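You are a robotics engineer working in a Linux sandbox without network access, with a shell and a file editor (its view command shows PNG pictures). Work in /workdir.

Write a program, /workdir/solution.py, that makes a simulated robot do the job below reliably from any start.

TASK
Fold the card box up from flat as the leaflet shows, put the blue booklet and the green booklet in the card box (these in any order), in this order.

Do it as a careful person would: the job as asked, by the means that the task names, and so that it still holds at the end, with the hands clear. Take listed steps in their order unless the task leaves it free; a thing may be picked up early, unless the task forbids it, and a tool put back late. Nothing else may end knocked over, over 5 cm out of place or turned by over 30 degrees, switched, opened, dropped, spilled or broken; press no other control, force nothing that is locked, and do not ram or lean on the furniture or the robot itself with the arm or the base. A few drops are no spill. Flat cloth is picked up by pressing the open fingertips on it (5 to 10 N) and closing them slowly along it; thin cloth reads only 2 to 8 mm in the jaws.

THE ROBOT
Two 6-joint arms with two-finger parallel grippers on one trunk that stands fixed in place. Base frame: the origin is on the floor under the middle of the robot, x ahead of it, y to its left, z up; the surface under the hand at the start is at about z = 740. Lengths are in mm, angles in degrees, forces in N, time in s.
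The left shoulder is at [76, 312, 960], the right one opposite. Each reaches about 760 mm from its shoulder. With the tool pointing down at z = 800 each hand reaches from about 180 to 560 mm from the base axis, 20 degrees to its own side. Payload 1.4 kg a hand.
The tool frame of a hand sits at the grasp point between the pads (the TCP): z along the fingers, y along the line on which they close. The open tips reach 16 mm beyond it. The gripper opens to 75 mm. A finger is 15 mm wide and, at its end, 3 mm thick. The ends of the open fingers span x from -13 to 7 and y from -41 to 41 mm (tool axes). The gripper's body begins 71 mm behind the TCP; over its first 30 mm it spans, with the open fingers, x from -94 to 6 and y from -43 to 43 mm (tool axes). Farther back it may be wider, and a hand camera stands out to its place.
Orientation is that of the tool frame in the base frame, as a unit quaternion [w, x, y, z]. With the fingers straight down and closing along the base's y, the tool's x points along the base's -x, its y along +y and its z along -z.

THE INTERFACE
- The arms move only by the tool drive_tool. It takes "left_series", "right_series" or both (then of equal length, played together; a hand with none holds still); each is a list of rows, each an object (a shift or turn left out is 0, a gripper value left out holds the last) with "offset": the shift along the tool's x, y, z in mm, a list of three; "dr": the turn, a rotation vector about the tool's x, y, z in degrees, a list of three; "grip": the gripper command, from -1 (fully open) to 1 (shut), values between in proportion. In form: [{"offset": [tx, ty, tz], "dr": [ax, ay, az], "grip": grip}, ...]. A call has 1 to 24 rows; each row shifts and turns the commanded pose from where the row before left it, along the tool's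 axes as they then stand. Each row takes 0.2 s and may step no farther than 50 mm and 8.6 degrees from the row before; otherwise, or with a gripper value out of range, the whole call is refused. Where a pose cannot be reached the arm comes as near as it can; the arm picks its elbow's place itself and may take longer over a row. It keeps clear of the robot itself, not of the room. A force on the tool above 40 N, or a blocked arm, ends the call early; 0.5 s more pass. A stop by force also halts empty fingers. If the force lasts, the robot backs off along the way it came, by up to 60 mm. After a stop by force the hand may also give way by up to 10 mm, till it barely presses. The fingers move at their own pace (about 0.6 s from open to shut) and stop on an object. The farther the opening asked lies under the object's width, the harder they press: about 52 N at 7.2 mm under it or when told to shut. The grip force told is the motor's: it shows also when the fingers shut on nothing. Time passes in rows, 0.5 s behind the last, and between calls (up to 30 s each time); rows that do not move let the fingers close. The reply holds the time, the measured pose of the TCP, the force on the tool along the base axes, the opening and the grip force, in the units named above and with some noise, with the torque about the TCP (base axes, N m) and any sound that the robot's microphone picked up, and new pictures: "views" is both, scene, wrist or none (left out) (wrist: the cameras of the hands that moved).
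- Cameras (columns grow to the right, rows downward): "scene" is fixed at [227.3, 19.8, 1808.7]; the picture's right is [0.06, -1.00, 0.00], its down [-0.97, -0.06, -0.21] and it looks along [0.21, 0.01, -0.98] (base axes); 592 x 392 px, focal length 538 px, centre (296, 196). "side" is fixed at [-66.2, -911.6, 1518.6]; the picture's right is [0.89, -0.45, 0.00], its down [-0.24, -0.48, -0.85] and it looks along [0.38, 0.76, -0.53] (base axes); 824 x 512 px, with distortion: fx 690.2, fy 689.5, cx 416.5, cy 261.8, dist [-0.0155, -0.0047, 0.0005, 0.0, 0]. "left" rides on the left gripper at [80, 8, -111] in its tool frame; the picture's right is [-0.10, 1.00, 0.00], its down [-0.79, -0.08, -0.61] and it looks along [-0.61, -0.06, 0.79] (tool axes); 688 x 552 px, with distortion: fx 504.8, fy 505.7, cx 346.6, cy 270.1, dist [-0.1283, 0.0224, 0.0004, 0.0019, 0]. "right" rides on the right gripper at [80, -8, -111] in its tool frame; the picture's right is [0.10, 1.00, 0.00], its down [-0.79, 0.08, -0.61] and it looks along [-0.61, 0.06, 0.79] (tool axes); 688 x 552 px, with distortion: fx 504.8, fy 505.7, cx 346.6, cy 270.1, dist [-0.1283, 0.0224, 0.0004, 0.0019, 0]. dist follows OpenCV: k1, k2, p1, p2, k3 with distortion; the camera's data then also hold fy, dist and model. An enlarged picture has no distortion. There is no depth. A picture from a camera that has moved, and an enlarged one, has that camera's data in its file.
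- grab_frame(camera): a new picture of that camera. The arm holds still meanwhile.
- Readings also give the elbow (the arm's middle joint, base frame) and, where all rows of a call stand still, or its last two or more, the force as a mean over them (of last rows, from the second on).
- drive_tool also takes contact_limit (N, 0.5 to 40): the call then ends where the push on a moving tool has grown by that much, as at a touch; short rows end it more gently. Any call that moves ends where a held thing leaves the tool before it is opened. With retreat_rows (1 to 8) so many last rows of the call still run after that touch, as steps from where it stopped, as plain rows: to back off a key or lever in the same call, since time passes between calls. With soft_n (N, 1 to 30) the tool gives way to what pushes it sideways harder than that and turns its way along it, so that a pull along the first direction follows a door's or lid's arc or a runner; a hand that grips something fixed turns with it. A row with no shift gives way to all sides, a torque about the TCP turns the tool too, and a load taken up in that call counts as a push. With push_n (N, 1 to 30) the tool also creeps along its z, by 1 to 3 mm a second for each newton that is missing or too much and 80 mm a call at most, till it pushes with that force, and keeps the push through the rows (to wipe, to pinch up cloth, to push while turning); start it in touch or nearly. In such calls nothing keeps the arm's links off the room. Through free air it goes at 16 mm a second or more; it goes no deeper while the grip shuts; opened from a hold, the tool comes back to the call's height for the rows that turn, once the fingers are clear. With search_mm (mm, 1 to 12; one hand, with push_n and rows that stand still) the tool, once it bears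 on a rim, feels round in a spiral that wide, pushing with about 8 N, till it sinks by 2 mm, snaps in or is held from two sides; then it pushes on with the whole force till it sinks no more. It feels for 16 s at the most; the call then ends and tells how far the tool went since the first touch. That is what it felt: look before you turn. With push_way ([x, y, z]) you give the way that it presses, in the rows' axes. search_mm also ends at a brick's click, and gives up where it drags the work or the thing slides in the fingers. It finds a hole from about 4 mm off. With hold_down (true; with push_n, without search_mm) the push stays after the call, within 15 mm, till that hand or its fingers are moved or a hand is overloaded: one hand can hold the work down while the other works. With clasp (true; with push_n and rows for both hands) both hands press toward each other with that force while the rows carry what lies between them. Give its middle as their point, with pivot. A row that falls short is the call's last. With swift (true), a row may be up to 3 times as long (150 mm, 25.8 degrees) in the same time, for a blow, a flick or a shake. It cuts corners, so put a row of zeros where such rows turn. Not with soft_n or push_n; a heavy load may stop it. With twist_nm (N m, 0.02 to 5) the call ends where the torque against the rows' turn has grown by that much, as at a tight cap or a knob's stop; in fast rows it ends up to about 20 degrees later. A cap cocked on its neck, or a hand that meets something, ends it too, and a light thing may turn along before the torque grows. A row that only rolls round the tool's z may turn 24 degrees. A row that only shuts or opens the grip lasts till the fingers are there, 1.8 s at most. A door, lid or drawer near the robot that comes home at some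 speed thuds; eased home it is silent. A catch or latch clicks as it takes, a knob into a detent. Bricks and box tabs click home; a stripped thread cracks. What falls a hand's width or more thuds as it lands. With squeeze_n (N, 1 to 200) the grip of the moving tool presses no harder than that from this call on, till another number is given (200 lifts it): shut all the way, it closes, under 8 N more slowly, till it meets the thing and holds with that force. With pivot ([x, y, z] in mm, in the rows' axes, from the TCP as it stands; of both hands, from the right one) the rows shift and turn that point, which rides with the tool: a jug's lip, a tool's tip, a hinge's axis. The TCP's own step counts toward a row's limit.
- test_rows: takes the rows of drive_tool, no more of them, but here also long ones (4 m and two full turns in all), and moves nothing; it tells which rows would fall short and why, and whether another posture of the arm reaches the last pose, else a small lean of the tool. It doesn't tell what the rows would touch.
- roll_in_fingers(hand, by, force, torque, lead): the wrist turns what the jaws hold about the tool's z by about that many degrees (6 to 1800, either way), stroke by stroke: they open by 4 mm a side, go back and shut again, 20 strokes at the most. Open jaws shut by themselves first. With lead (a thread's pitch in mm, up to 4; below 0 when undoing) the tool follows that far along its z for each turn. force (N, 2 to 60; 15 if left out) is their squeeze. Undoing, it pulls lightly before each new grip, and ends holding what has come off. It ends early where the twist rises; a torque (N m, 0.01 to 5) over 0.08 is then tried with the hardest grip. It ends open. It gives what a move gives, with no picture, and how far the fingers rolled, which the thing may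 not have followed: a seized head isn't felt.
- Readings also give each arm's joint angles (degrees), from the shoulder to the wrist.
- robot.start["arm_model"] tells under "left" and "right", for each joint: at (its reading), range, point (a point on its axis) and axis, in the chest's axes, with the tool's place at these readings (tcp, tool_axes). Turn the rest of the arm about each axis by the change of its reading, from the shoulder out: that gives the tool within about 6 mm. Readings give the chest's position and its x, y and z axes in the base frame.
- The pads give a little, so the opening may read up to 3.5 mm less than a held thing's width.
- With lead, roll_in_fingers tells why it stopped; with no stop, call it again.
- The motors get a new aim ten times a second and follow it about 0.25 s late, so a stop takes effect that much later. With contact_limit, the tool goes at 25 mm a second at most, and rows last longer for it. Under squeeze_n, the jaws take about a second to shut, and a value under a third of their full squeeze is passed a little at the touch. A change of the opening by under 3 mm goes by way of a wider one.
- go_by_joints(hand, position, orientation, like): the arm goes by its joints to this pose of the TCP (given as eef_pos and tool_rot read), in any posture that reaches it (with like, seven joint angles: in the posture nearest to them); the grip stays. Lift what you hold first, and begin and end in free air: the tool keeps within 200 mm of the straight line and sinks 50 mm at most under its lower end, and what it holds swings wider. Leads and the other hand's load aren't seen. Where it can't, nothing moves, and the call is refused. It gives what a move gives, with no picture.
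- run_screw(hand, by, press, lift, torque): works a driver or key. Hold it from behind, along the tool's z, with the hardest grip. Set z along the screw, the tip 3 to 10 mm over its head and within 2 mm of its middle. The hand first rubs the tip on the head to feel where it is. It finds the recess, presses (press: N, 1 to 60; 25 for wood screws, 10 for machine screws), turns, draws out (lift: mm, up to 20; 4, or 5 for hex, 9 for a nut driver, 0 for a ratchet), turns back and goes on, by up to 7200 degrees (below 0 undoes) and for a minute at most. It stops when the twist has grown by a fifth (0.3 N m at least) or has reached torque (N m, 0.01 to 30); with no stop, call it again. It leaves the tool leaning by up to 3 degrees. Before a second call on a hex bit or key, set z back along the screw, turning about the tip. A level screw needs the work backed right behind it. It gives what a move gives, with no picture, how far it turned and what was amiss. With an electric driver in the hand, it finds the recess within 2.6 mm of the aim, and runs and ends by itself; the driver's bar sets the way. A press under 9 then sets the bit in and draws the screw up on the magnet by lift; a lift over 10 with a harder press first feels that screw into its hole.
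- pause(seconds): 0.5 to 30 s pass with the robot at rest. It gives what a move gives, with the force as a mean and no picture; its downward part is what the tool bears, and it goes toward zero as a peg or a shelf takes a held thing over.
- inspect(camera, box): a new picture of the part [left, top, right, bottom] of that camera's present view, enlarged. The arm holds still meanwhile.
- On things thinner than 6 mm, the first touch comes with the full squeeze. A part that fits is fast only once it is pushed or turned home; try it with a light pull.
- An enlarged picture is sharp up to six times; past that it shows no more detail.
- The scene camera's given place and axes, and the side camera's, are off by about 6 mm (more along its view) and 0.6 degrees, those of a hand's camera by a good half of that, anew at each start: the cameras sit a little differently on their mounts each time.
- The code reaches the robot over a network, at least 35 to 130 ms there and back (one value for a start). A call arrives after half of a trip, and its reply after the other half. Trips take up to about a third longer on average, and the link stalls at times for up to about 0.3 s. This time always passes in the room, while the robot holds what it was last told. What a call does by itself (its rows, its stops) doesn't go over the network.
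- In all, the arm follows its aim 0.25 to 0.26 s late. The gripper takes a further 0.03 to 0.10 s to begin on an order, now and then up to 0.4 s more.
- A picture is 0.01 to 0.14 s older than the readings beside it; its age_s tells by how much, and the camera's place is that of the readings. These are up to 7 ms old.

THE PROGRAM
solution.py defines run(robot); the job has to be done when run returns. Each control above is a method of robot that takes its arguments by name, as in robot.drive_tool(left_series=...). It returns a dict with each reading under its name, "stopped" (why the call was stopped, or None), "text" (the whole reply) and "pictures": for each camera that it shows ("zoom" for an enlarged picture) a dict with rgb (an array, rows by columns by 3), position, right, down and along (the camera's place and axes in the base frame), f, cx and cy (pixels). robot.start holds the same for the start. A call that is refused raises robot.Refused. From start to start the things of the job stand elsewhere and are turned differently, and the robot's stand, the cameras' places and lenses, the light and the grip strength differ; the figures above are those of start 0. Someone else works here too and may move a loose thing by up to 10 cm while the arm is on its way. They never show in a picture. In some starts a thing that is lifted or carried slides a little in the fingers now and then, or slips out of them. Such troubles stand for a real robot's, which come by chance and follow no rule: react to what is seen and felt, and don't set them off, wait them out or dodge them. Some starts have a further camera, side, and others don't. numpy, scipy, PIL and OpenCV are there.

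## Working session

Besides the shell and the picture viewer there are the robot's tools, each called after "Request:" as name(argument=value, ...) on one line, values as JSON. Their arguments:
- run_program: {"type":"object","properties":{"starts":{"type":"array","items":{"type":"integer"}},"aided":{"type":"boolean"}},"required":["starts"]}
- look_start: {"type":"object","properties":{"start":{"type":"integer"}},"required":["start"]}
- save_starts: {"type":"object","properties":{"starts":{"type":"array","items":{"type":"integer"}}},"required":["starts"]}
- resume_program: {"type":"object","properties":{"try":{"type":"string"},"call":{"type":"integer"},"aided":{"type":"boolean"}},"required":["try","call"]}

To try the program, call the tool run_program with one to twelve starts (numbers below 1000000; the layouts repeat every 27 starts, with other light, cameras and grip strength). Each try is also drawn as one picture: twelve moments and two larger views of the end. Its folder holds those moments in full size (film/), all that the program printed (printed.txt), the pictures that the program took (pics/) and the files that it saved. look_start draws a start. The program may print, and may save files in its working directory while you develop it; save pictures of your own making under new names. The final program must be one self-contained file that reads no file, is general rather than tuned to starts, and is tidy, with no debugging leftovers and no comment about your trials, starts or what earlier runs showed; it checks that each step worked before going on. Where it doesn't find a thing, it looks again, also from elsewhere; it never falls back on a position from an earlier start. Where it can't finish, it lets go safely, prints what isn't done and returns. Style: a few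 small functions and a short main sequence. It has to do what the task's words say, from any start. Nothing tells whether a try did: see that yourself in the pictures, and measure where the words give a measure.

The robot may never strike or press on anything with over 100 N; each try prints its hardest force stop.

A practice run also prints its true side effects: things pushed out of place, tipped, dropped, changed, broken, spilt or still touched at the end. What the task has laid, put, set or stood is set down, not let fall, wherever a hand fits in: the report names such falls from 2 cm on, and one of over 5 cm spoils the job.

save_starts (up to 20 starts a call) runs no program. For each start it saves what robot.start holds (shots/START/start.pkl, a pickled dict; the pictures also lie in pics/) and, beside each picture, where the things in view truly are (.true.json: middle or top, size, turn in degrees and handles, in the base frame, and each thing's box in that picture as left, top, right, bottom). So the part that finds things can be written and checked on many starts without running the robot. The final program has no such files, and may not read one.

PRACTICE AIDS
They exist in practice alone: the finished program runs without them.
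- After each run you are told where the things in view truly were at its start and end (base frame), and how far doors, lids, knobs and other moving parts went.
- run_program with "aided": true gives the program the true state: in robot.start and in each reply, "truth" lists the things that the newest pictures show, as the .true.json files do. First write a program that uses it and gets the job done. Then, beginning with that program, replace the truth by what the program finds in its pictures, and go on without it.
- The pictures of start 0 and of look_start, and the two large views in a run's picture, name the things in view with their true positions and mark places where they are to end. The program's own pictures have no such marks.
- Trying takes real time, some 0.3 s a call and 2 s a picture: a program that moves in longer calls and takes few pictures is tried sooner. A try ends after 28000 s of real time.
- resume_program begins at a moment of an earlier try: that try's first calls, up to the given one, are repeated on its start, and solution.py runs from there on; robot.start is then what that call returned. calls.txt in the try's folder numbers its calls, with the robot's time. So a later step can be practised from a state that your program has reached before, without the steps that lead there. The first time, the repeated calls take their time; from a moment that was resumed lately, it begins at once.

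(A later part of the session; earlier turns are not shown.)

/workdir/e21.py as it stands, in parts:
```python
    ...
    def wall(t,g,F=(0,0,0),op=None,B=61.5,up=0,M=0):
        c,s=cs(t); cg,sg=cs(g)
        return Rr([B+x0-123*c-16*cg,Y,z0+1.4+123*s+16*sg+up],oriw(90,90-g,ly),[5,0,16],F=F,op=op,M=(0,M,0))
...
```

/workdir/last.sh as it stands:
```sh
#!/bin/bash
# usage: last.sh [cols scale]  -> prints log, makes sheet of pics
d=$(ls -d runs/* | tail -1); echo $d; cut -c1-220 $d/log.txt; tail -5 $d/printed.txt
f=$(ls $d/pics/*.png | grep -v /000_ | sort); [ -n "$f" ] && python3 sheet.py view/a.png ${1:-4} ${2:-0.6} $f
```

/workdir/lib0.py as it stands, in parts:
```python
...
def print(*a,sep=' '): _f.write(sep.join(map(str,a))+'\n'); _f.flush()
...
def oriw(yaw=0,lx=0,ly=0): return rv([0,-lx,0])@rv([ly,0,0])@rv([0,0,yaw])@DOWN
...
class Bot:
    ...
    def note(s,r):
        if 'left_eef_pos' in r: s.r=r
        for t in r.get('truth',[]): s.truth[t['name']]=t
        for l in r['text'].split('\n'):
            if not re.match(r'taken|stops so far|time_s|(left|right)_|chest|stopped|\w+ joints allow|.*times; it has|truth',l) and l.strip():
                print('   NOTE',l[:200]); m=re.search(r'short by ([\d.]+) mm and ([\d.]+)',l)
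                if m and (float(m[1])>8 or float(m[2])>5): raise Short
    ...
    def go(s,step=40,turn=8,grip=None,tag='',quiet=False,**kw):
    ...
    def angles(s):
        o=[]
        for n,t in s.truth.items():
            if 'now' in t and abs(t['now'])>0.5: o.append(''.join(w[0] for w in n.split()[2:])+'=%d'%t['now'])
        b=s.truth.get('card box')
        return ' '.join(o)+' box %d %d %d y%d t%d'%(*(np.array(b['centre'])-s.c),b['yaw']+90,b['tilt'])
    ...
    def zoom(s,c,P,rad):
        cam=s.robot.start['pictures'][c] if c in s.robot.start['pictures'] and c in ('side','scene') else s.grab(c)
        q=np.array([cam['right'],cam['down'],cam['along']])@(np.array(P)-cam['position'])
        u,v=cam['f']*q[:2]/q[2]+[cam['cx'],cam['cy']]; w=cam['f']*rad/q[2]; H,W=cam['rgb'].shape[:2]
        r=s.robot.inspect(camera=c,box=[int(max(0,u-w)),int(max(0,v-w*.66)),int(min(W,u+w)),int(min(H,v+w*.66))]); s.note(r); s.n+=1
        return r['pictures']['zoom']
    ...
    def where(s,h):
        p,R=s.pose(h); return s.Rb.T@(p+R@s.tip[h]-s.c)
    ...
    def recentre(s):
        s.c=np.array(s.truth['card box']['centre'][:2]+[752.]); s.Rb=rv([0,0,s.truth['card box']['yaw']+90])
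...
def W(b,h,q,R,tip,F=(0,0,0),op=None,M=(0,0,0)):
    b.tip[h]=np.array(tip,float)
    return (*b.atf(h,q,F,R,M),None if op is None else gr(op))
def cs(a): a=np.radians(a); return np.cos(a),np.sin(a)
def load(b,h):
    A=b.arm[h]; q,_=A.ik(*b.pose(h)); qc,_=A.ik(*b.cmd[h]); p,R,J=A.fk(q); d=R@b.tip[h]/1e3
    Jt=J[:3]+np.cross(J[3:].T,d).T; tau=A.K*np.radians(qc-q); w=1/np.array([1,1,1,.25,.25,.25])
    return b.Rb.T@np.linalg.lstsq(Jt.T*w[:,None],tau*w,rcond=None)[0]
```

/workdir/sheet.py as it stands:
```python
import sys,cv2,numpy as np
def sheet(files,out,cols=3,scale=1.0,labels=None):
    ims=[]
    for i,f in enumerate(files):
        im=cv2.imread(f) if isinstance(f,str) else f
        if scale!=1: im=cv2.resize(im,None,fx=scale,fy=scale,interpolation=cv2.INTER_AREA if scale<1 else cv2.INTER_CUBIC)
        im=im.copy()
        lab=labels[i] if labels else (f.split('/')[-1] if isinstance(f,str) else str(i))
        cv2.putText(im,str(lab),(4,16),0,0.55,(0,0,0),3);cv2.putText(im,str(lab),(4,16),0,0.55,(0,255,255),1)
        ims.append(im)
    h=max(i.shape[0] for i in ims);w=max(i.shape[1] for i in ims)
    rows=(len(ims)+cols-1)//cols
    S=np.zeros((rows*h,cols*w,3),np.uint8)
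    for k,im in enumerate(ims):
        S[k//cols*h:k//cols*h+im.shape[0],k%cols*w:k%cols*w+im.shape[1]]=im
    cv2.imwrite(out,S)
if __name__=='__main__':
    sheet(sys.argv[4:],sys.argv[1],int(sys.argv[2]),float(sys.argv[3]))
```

```bash
cd /workdir
cat > e24.py <<'E'
def main(robot):
    b=Bot(robot); A=lambda: b.truth['card box front wall']['now']
    for t in (0,5,10,30,30,60):
        for k in range(0,t,30): b.note(robot.pause(seconds=min(30,t)))
        a=A(); b.go(right=[b.cmd['right']]*3,grip=-1,quiet=True); r=A(); b.note(robot.pause(seconds=5)); print(t,'held',a,'rest',r,A(),b.angles())
        b.go(right=[b.cmd['right']]*3,grip=1,quiet=True)
E
cat lib0.py e24.py > solution.py
```

```text
(no output)
```

Request:
resume_program(try="033_start2", call=20, aided=true)

```text
start 2: the program ran to its end; ended at 231 s after 24 calls; force stops 1, the hardest at 40 N; side effects: order box front is still touched; picture: runs/038_start2/film.png
truly, at the start (base frame, mm): card box middle [416.0, 18.0, 753.0], turned -90.0 degrees; blue booklet middle [472.0, 320.0, 763.0], turned -59.0 degrees; card box inside top [420.0, 18.0, 755.0], turned -90.0 degrees; green booklet middle [397.0, -329.0, 762.0], turned 54.0 degrees; card box right front ear middle [332.0, -100.0, 753.0], turned to 0.0 degrees (shut 90.0, open 0.0); card box left front ear middle [331.0, 134.0, 753.0], turned to 0.0 degrees (shut 90.0, open 0.0); card box right outer wall middle [417.0, -100.0, 753.0], turned to 0.0 degrees (shut 90.0, open 0.0); card box right wall top middle [417.0, -127.0, 753.0], turned to 0.0 degrees (shut 90.0, open 0.0); card box front wall middle [330.0, 17.0, 753.0], turned to -0.0 degrees (shut 90.0, open 0.0); card box left outer wall middle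 [415.0, 135.0, 753.0], turned to 0.0 degrees (shut 90.0, open 0.0); card box left wall top middle [415.0, 163.0, 753.0], turned to 0.0 degrees (shut 90.0, open 0.0); card box right inner wall middle [417.0, -154.0, 753.0], turned to 0.0 degrees (shut 90.0, open 0.0); card box left inner wall middle [415.0, 189.0, 753.0], turned to 0.0 degrees (shut 90.0, open 0.0); blue work board middle [406.0, 18.0, 746.0], turned -90.0 degrees; card box right back ear middle [501.0, -99.0, 753.0], turned to 0.0 degrees (shut 90.0, open 0.0); card box left back ear middle [500.0, 135.0, 753.0], turned to 0.0 degrees (shut 90.0, open 0.0)
truly, at the end (base frame, mm): card box middle [425.0, 40.0, 753.0], turned -88.0 degrees; blue booklet middle [472.0, 320.0, 763.0], turned -59.0 degrees; card box inside top [429.0, 40.0, 755.0], turned -88.0 degrees; green booklet middle [397.0, -330.0, 762.0], turned 54.0 degrees; card box front wall middle [370.0, 38.0, 777.0], turned to 106.7 degrees (shut 90.0, open 0.0); blue work board middle [406.0, 18.0, 746.0], turned -90.0 degrees; card box right front ear middle [373.0, -79.0, 775.0], turned to -0.0 degrees (shut 90.0, open 0.0); card box right outer wall middle [428.0, -78.0, 754.0], turned to 0.3 degrees (shut 90.0, open 0.0); card box back wall middle [507.0, 42.0, 766.0], turned to 31.5 degrees (shut 90.0, open 0.0); card box right wall top middle [429.0, -105.0, 754.0], turned to 0.0 degrees (shut 90.0, open 0.0); card box left front ear middle [367.0, 155.0, 775.0], turned to -0.0 degrees (shut 90.0, open 0.0); card box left outer wall middle [422.0, 157.0, 753.0], turned to 0.0 degrees (shut 90.0, open 0.0); card box left back ear middle [503.0, 159.0, 766.0], turned to 0.3 degrees (shut 90.0, open 0.0); card box right inner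 wall middle [429.0, -132.0, 754.0], turned to 0.0 degrees (shut 90.0, open 0.0); card box right back ear middle [509.0, -75.0, 765.0], turned to 0.2 degrees (shut 90.0, open 0.0); card box left wall top middle [421.0, 185.0, 754.0], turned to 0.0 degrees (shut 90.0, open 0.0)
truly, parts that move: card box right front ear turns from 90 (shut) to 0 (open) degrees: 0 at the start, 0 to 0 on the way, -0 at the end; card box left front ear turns from 90 (shut) to 0 (open) degrees: 0 at the start, 0 to 0 on the way, -0 at the end; card box right outer wall turns from 90 (shut) to 0 (open) degrees: 0 at the start, 0 to 0.6 on the way, 0.3 at the end; card box right wall top turns from 90 (shut) to 0 (open) degrees: 0 at the start, 0 to 0.1 on the way, 0 at the end; card box front wall turns from 90 (shut) to 0 (open) degrees: -0 at the start, -0 to 108.1 on the way, 106.7 at the end; card box left outer wall turns from 90 (shut) to 0 (open) degrees: 0 at the start, 0 to 0.7 on the way, 0 at the end; card box left wall top turns from 90 (shut) to 0 (open) degrees: 0 at the start, 0 to 0 on the way, 0 at the end; card box right inner wall turns from 90 (shut) to 0 (open) degrees: 0 at the start, 0 to 0.1 on the way, 0 at the end
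```

```bash
cd /workdir; ./last.sh 3 0.6
```

```text
runs/038_start2
   STOP row 1 (right hand): the force on the tool passed 
0 held 106.0 rest 50.9 50.9 fw=50 bw=32 box 15 -1 1 y1 t0
5 held 105.9 rest 60.7 60.7 fw=60 bw=32 box 13 4 1 y2 t0
10 held 105.8 rest 61.6 61.6 fw=61 bw=32 box 11 10 1 y2 t0
30 held 106.9 rest 62.7 62.7 fw=62 bw=32 box 8 12 1 y2 t0
30 held 107.3 rest 62.8 62.8 fw=62 bw=31 box 7 18 1 y3 t0
60 held 108.1 rest 63.5 63.5 fw=63 bw=31 box 4 21 1 y3 t0ls: cannot access 'runs/038_start2/pics/*.png': No such file or directory
```

```bash
cd /workdir
cat > st.py <<'E'
SG={'left':1,'right':-1}
def side(h,lx,ly): return oriw(-90*SG[h],lx,-ly*SG[h])
def fing(h,s,op): return [5,s*SG[h]*op/2,16]   # pad of the finger on box side s (x sign)
T=[5,0,16]
def ang(b,n): return b.truth['card box '+n]['now']
def wait(b,t): b.note(b.robot.pause(seconds=t)); b.n+=1
def hold(b,h,x,y,P=15,fx=0,fy=0,ly=36):
    R=side(h,0,ly); b.go(**{h:[W(b,h,[x,y,75],R,T,op=0),W(b,h,[x,y,16],R,T)]},quiet=True)
    b.go(**{h:[W(b,h,[x,y,3],R,T),W(b,h,[x,y,3],R,T,F=[fx,fy,-P])]},step=8,tag='hold'); b.held=(x,y,R)
def unhold(b,h):
    x,y,R=b.held; b.go(**{h:[W(b,h,[x,y,10],R,T),W(b,h,[x,y,75],R,T),W(b,h,[x,y+SG[h]*90,110],R,T)]},step=25,quiet=True)
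def wipe(b,h,s,Y,rest,al=8,op=40,r=33):
    R=side(h,-s*al,36); P=fing(h,s,op); ca,sa=cs(al); k=np.array([-s,1,1.]); D=48-r
    def pad(p,N):
        c,n=cs(p); return W(b,h,np.array([-63.5-48*c+D*sa,Y,1.4+48*n-D*ca])*k,R,P,F=N*np.array([1,0,.4*c])*k)
    def tip(p,r,N):
        c,n=cs(p); return W(b,h,np.array([-61.5-r*c,Y,1.4+r*n])*k,R,P,F=N*np.array([n,0,c])*k)
    c,n=cs(rest); x=s*(61.5+48*c+12)
    b.go(**{h:[W(b,h,[x,Y,75],R,P,op=op),W(b,h,[x,Y,max(7,48*n-14)],R,P)]},step=25,quiet=True)
    b.go(**{h:[pad(p,1.5+2.5*i/4) for i,p in enumerate(np.linspace(rest,85,5))]},step=12,quiet=True)
    N=4; aim=None; rc=r; o=[]
    for i in range(22):
        q=b.where(h)*k+[61.5,0,-1.4]; rm=np.hypot(q[0],q[2]); p=np.degrees(np.arctan2(q[2],-q[0]))%360
        if aim: N=max(2,N+.22*np.radians(aim-p)*r); rc=np.clip(rc+.5*(r-rm),r-7,r+7)
        o.append('%d/%d r%d N%.0f'%(p,ang(b,'front wall' if s<0 else 'back wall'),rm,N))
        if p>150 or (N>9 and p>122) or N>13: break
        aim=p+11; b.go(**{h:tip(aim,rc,N)},step=15,quiet=True)
    print(*o,sep=' | '); wait(b,5)
    b.go(**{h:[tip(115,r,N/3),tip(90,r,0),W(b,h,[s*78,Y,35],R,P),W(b,h,[s*78,Y,75],R,P),W(b,h,[s*78,Y+SG[h]*90,110],R,P)]},step=15,tag='rest')
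def raise_front(b):
    b.recentre(); L=lambda *a,**k: W(b,'left',*a,**k); Rr=lambda *a,**k: W(b,'right',*a,**k)
    Y=-5; ly=33
    b.go(right=([300,-250,880],oriw(90,4,3)),quiet=True)
    hold(b,'left',94,32,fx=-3,ly=33)
    def ff(t,N,T): c,s=cs(t); return np.array([N*c+T*s,0,-N*s+T*c])
    P=[5,37.5,16]; R0=oriw(90,5,ly)
    def pad(t,a,D,N):
        c,s=cs(t); ca,sa=cs(a)
        return Rr([61.5-171*c+D*sa,Y,171*s+z0-D*ca],oriw(90,a,ly),P,F=ff(t,N,min(2,.5+t/14)))
    for k in range(4):
        b.go(right=[Rr([-128,Y,40],R0,P,op=75),Rr([-125,Y,12],R0,P)],quiet=True); b.go(right=Rr([-122,Y,0],R0,P,F=[0,0,-3]),step=4,quiet=True)
        z0=b.where('right')[2]
        b.go(right=Rr([-110,Y,z0],R0,P,F=[5.5,0,-3]),step=5,quiet=True)
        b.go(right=[pad(t,5,0,N) for t,N in ((8,6),(21,7),(36,7))],step=50,tag='flick')
        b.go(right=[Rr([-125,Y,90],R0,P),Rr([-135,Y,20],oriw(90,12,ly),P)],step=30,quiet=True)
        t0=ang(b,'back wall')
        if t0>2: break
    else: raise Short
    D=min(20,171*cs(t0)[1]-3)
    b.go(right=[Rr([-122,Y,171*cs(t0)[1]+z0-D],None,P),pad(t0,12,D,3.5)],step=8,quiet=True)
    b.go(right=[pad(t0+(25-t0)*k/3,12+13*k/3,D,3.5) for k in (1,2,3)],step=25,quiet=True)
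    b.go(right=[pad(31,29,D/2+14,2),pad(35,32,30,1),pad(38,35,32,0)],step=15,quiet=True)
    def wall(t,g,F=(0,0,0),op=None,dx=0,up=0,M=0):
        c,s=cs(t); cg,sg=cs(g)
        return Rr([61.5+dx-123*c-22*cg,Y,z0+1.4+123*s+22*sg+up],oriw(90,90-g,ly),[5,0,16],F=F,op=op,M=(0,M,0))
    b.go(right=[wall(50,55,op=g) for g in (60,40,20,0,0,0,0)],tag='shut')
    if ang(b,'back wall')<35: raise Short
    b.go(right=[wall(58,66,F=ff(58,0,2)),wall(68,76,F=ff(68,0,2))],step=12,tag='68'); wait(b,3)
    b.go(right=[wall(58,64),wall(46,56)],step=15,quiet=True)
    b.go(left=[L([95,32,12],None,T),L([110,62,60],None,T),L([70,120,130],None,T)],step=25,quiet=True)
    dx=np.clip(400-b.c[0],-80,0)
    b.go(right=[wall(30,60,dx=dx/2),wall(15,65,dx=dx),wall(0,75,dx=dx,F=[0,0,-2]),wall(0,98,dx=dx,F=[0,0,-3])],step=15,tag='down'); wait(b,2)
    b.go(right=[wall(0,80,dx=dx,up=2)]+[wall(0,80,dx=dx,up=4,op=40)]*2+[wall(0,80,dx=dx,up=60),Rr([dx-80,-110,110],None,T)],step=15,tag='open')
def walls(b):
    b.recentre(); hold(b,'left',40,32,fx=-2); wipe(b,'right',-1,-20,ang(b,'front wall')); unhold(b,'left')
    b.recentre(); hold(b,'right',-35,-22,fx=2); wipe(b,'left',1,28,ang(b,'back wall'))
def ear(b,h,sx,top,t):
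    sy=SG[h]; R=side(h,0,27); P=[-2,0,16]
    def at(p,z=24,r=38,off=10):
        c,s=cs(p); return W(b,h,[sx*(67-r*s+off*c),sy*(90+r*c+off*s),z],R,P,op=0)
    b.go(**{h:[at(-20,80),at(-20)]},step=25,quiet=True)
    b.go(**{h:[at(p) for p in np.arange(top%15-10,top+1,15)]},step=12,tag='ear'); wait(b,t)
    b.go(**{h:[at(top-25),at(top-45,30),at(top-50,80)]},step=15,tag='rest')
def ears(b):
    ear(b,'left',1,155,3); ear(b,'left',-1,165,3); b.go(left=W(b,'left',[0,140,110],None,T),quiet=True)
    unhold(b,'right'); b.recentre(); hold(b,'left',0,25,P=12)
    ear(b,'right',1,160,3); ear(b,'right',-1,170,1); b.zoom('side',b.c+[0,0,30],200)
E
cat > e25.py <<'E'
def main(robot):
    b=Bot(robot); raise_front(b); walls(b); ears(b)
E
cat lib0.py st.py e25.py > solution.py
```

```text
(no output)
```

Request:
run_program(starts=[2], aided=true)

```text
start 2: the program ran to its end; ended at 148 s after 69 calls; force stops 0; side effects: order box is still touched; picture: runs/039_start2/film.png
truly, at the start (base frame, mm): card box middle [416.0, 18.0, 753.0], turned -90.0 degrees; blue booklet middle [472.0, 320.0, 763.0], turned -59.0 degrees; card box inside top [420.0, 18.0, 755.0], turned -90.0 degrees; green booklet middle [397.0, -329.0, 762.0], turned 54.0 degrees; card box right front ear middle [332.0, -100.0, 753.0], turned to 0.0 degrees (shut 90.0, open 0.0); card box left front ear middle [331.0, 134.0, 753.0], turned to 0.0 degrees (shut 90.0, open 0.0); card box right outer wall middle [417.0, -100.0, 753.0], turned to 0.0 degrees (shut 90.0, open 0.0); card box right wall top middle [417.0, -127.0, 753.0], turned to 0.0 degrees (shut 90.0, open 0.0); card box front wall middle [330.0, 17.0, 753.0], turned to -0.0 degrees (shut 90.0, open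 0.0); card box left outer wall middle [415.0, 135.0, 753.0], turned to 0.0 degrees (shut 90.0, open 0.0); card box left wall top middle [415.0, 163.0, 753.0], turned to 0.0 degrees (shut 90.0, open 0.0); card box right inner wall middle [417.0, -154.0, 753.0], turned to 0.0 degrees (shut 90.0, open 0.0); card box left inner wall middle [415.0, 189.0, 753.0], turned to 0.0 degrees (shut 90.0, open 0.0); blue work board middle [406.0, 18.0, 746.0], turned -90.0 degrees; card box right back ear middle [501.0, -99.0, 753.0], turned to 0.0 degrees (shut 90.0, open 0.0); card box left back ear middle [500.0, 135.0, 753.0], turned to 0.0 degrees (shut 90.0, open 0.0)
truly, at the end (base frame, mm): card box middle [408.0, 20.0, 753.0], turned -86.0 degrees; blue booklet middle [472.0, 320.0, 763.0], turned -59.0 degrees; card box inside top [412.0, 20.0, 755.0], turned -86.0 degrees; green booklet middle [397.0, -330.0, 762.0], turned 54.0 degrees; blue work board middle [406.0, 18.0, 746.0], turned -90.0 degrees; card box right front ear middle [372.0, -77.0, 783.0], turned to 79.8 degrees (shut 90.0, open 0.0); card box left back ear middle [452.0, 119.0, 786.0], turned to 77.2 degrees (shut 90.0, open 0.0); card box back wall middle [482.0, 25.0, 774.0], turned to 59.8 degrees (shut 90.0, open 0.0); card box left front ear middle [358.0, 115.0, 783.0], turned to 71.7 degrees (shut 90.0, open 0.0); card box front wall middle [340.0, 15.0, 777.0], turned to 72.6 degrees (shut 90.0, open 0.0); card box left outer wall middle [400.0, 137.0, 753.0], turned to 0.0 degrees (shut 90.0, open 0.0); card box right back ear middle [466.0, -72.0, 786.0], turned to 76.0 degrees (shut 90.0, open 0.0); card box right outer wall middle [417.0, -97.0, 753.0], turned to 0.0 degrees (shut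 90.0, open 0.0); card box right wall top middle [419.0, -124.0, 753.0], turned to 0.0 degrees (shut 90.0, open 0.0); card box left wall top middle [398.0, 165.0, 754.0], turned to 1.3 degrees (shut 90.0, open 0.0); card box right inner wall middle [421.0, -151.0, 754.0], turned to -0.0 degrees (shut 90.0, open 0.0)
truly, parts that move: card box right front ear turns from 90 (shut) to 0 (open) degrees: 0 at the start, -0.5 to 146.9 on the way, 79.8 at the end; card box left front ear turns from 90 (shut) to 0 (open) degrees: 0 at the start, -6.2 to 128.4 on the way, 71.7 at the end; card box right outer wall turns from 90 (shut) to 0 (open) degrees: 0 at the start, 0 to 0.5 on the way, 0 at the end; card box right wall top turns from 90 (shut) to 0 (open) degrees: 0 at the start, 0 to 0 on the way, 0 at the end; card box front wall turns from 90 (shut) to 0 (open) degrees: -0 at the start, -0 to 134 on the way, 72.6 at the end; card box left outer wall turns from 90 (shut) to 0 (open) degrees: 0 at the start, 0 to 0.6 on the way, 0 at the end; card box left wall top turns from 90 (shut) to 0 (open) degrees: 0 at the start, 0 to 1.4 on the way, 1.3 at the end; card box right inner wall turns from 90 (shut) to 0 (open) degrees: 0 at the start, 0 to 0 on the way, -0 at the end
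```

```bash
cd /workdir; ./last.sh 1 1
```

```text
runs/039_start2
3 hold l [88 32 1] e [63 -34 60] F [1 0 16] op 0   box 0 0 2 y0 t0
7 flick r [-82 -9 91] e [-50 -2 -22] F [-8 -2 1] op 75  fw=4 bw=29 box 8 0 33 y0 t30
12 shut r [-36 -7 107] e [-6 -2 -7] F [-1 0 0] op 2  fw=7 bw=45 box 19 -1 47 y1 t46
13 68 r [13 -7 140] e [-12 -4 -8] F [-3 0 -2] op 2  fw=2 bw=68 box 40 0 60 y1 t70
17 down r [-66 -6 26] e [12 7 12] F [-2 -2 4] op 2  fw=92 bw=37 box -4 1 2 y1 t0
19 open r [-95 -109 110] e [1 1 0] F [0 1 0] op 40  fw=49 bw=36 box -4 1 1 y1 t0
21 hold l [36 32 2] e [56 -37 51] F [3 -1 14] op 0  fw=49 bw=36 box 0 0 1 y1 t0
86/84 r35 N4 | 96/95 r35 N4 | 106/104 r35 N4 | 116/115 r35 N4 | 127/127 r35 N4 | 131/130 r32 N5 | 132/131 r32 N7 | 132/131 r32 N8 | 134/132 r33 N9
33 rest r [-77 -109 110] e [1 1 0] F [1 2 0] op 40  fw=78 bw=36 box 1 0 1 y1 t0
36 hold r [-34 -28 0] e [25 36 41] F [-4 -1 14] op 0  fw=78 bw=36 box 0 0 1 y1 t0
86/80 r27 N4 | 90/82 r28 N5 | 97/84 r27 N5 | 109/87 r29 N5 | 112/89 r30 N6 | 118/93 r30 N7 | 123/98 r31 N8 | 128/105 r32 N8 | 132/109 r31 N9
48 rest l [76 119 108] e [-2 1 -2] F [0 -2 0] op 40  fw=78 bw=63 box -7 2 1 y5 t0
50 ear l [33 73 23] e [-4 8 0] F [-4 2 1] op 0  fw=78 lbe=136 bw=60 box -7 2 1 y5 t0
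52 rest l [26 92 77] e [-2 2 -3] F [0 0 -1] op 0  fw=78 lbe=77 bw=58 box -7 2 1 y5 t0
54 ear l [-41 81 28] e [0 21 5] F [-3 5 4] op 0  lfe=116 fw=92 lwt=1 lbe=77 bw=58 box -5 1 1 y4 t0
56 rest l [-30 85 76] e [-2 2 -4] F [0 -1 -1] op 0  lfe=71 fw=76 lwt=1 lbe=77 bw=58 box -5 1 1 y4 t0
60 hold l [2 28 3] e [37 -28 38] F [1 0 12] op 0  lfe=71 fw=76 lwt=1 lbe=77 bw=58 box 0 0 1 y4 t0
62 ear r [37 -68 22] e [-2 -6 -2] F [-2 -1 0] op 0  lfe=71 fw=76 lwt=1 rbe=134 lbe=77 bw=61 box 0 0 1 y4 t0
64 rest r [27 -87 77] e [-1 -1 -3] F [3 3 -1] op 0  lfe=71 fw=76 lwt=1 rbe=76 lbe=77 bw=59 box 0 0 1 y4 t0
66 ear r [-41 -63 24] e [4 -5 0] F [1 -1 1] op 0  rfe=146 lfe=71 fw=80 lwt=1 rbe=76 lbe=77 bw=59 box 0 0 1 y4 t0
68 rest r [-30 -82 78] e [-1 -3 -2] F [0 0 -2] op 0  rfe=79 lfe=71 fw=72 lwt=1 rbe=76 lbe=77 bw=59 box 0 0 1 y4 t0
```

```bash
cd /workdir; ls
```

```text
e1.py
e10.py
e11.py
e12.py
e13.py
e14.py
e15.py
e16.py
e17.py
e18.py
e19.py
e2.py
e20.py
e21.py
e22.py
e23.py
e24.py
e25.py
e3.py
e4.py
e5.py
e6.py
e7.py
e8.py
e9.py
fit0.py
geo.py
idk.py
kin.py
last.sh
lib0.py
pics
rect.py
runs
sheet.py
shots
solution.py
st.py
start0
view
```

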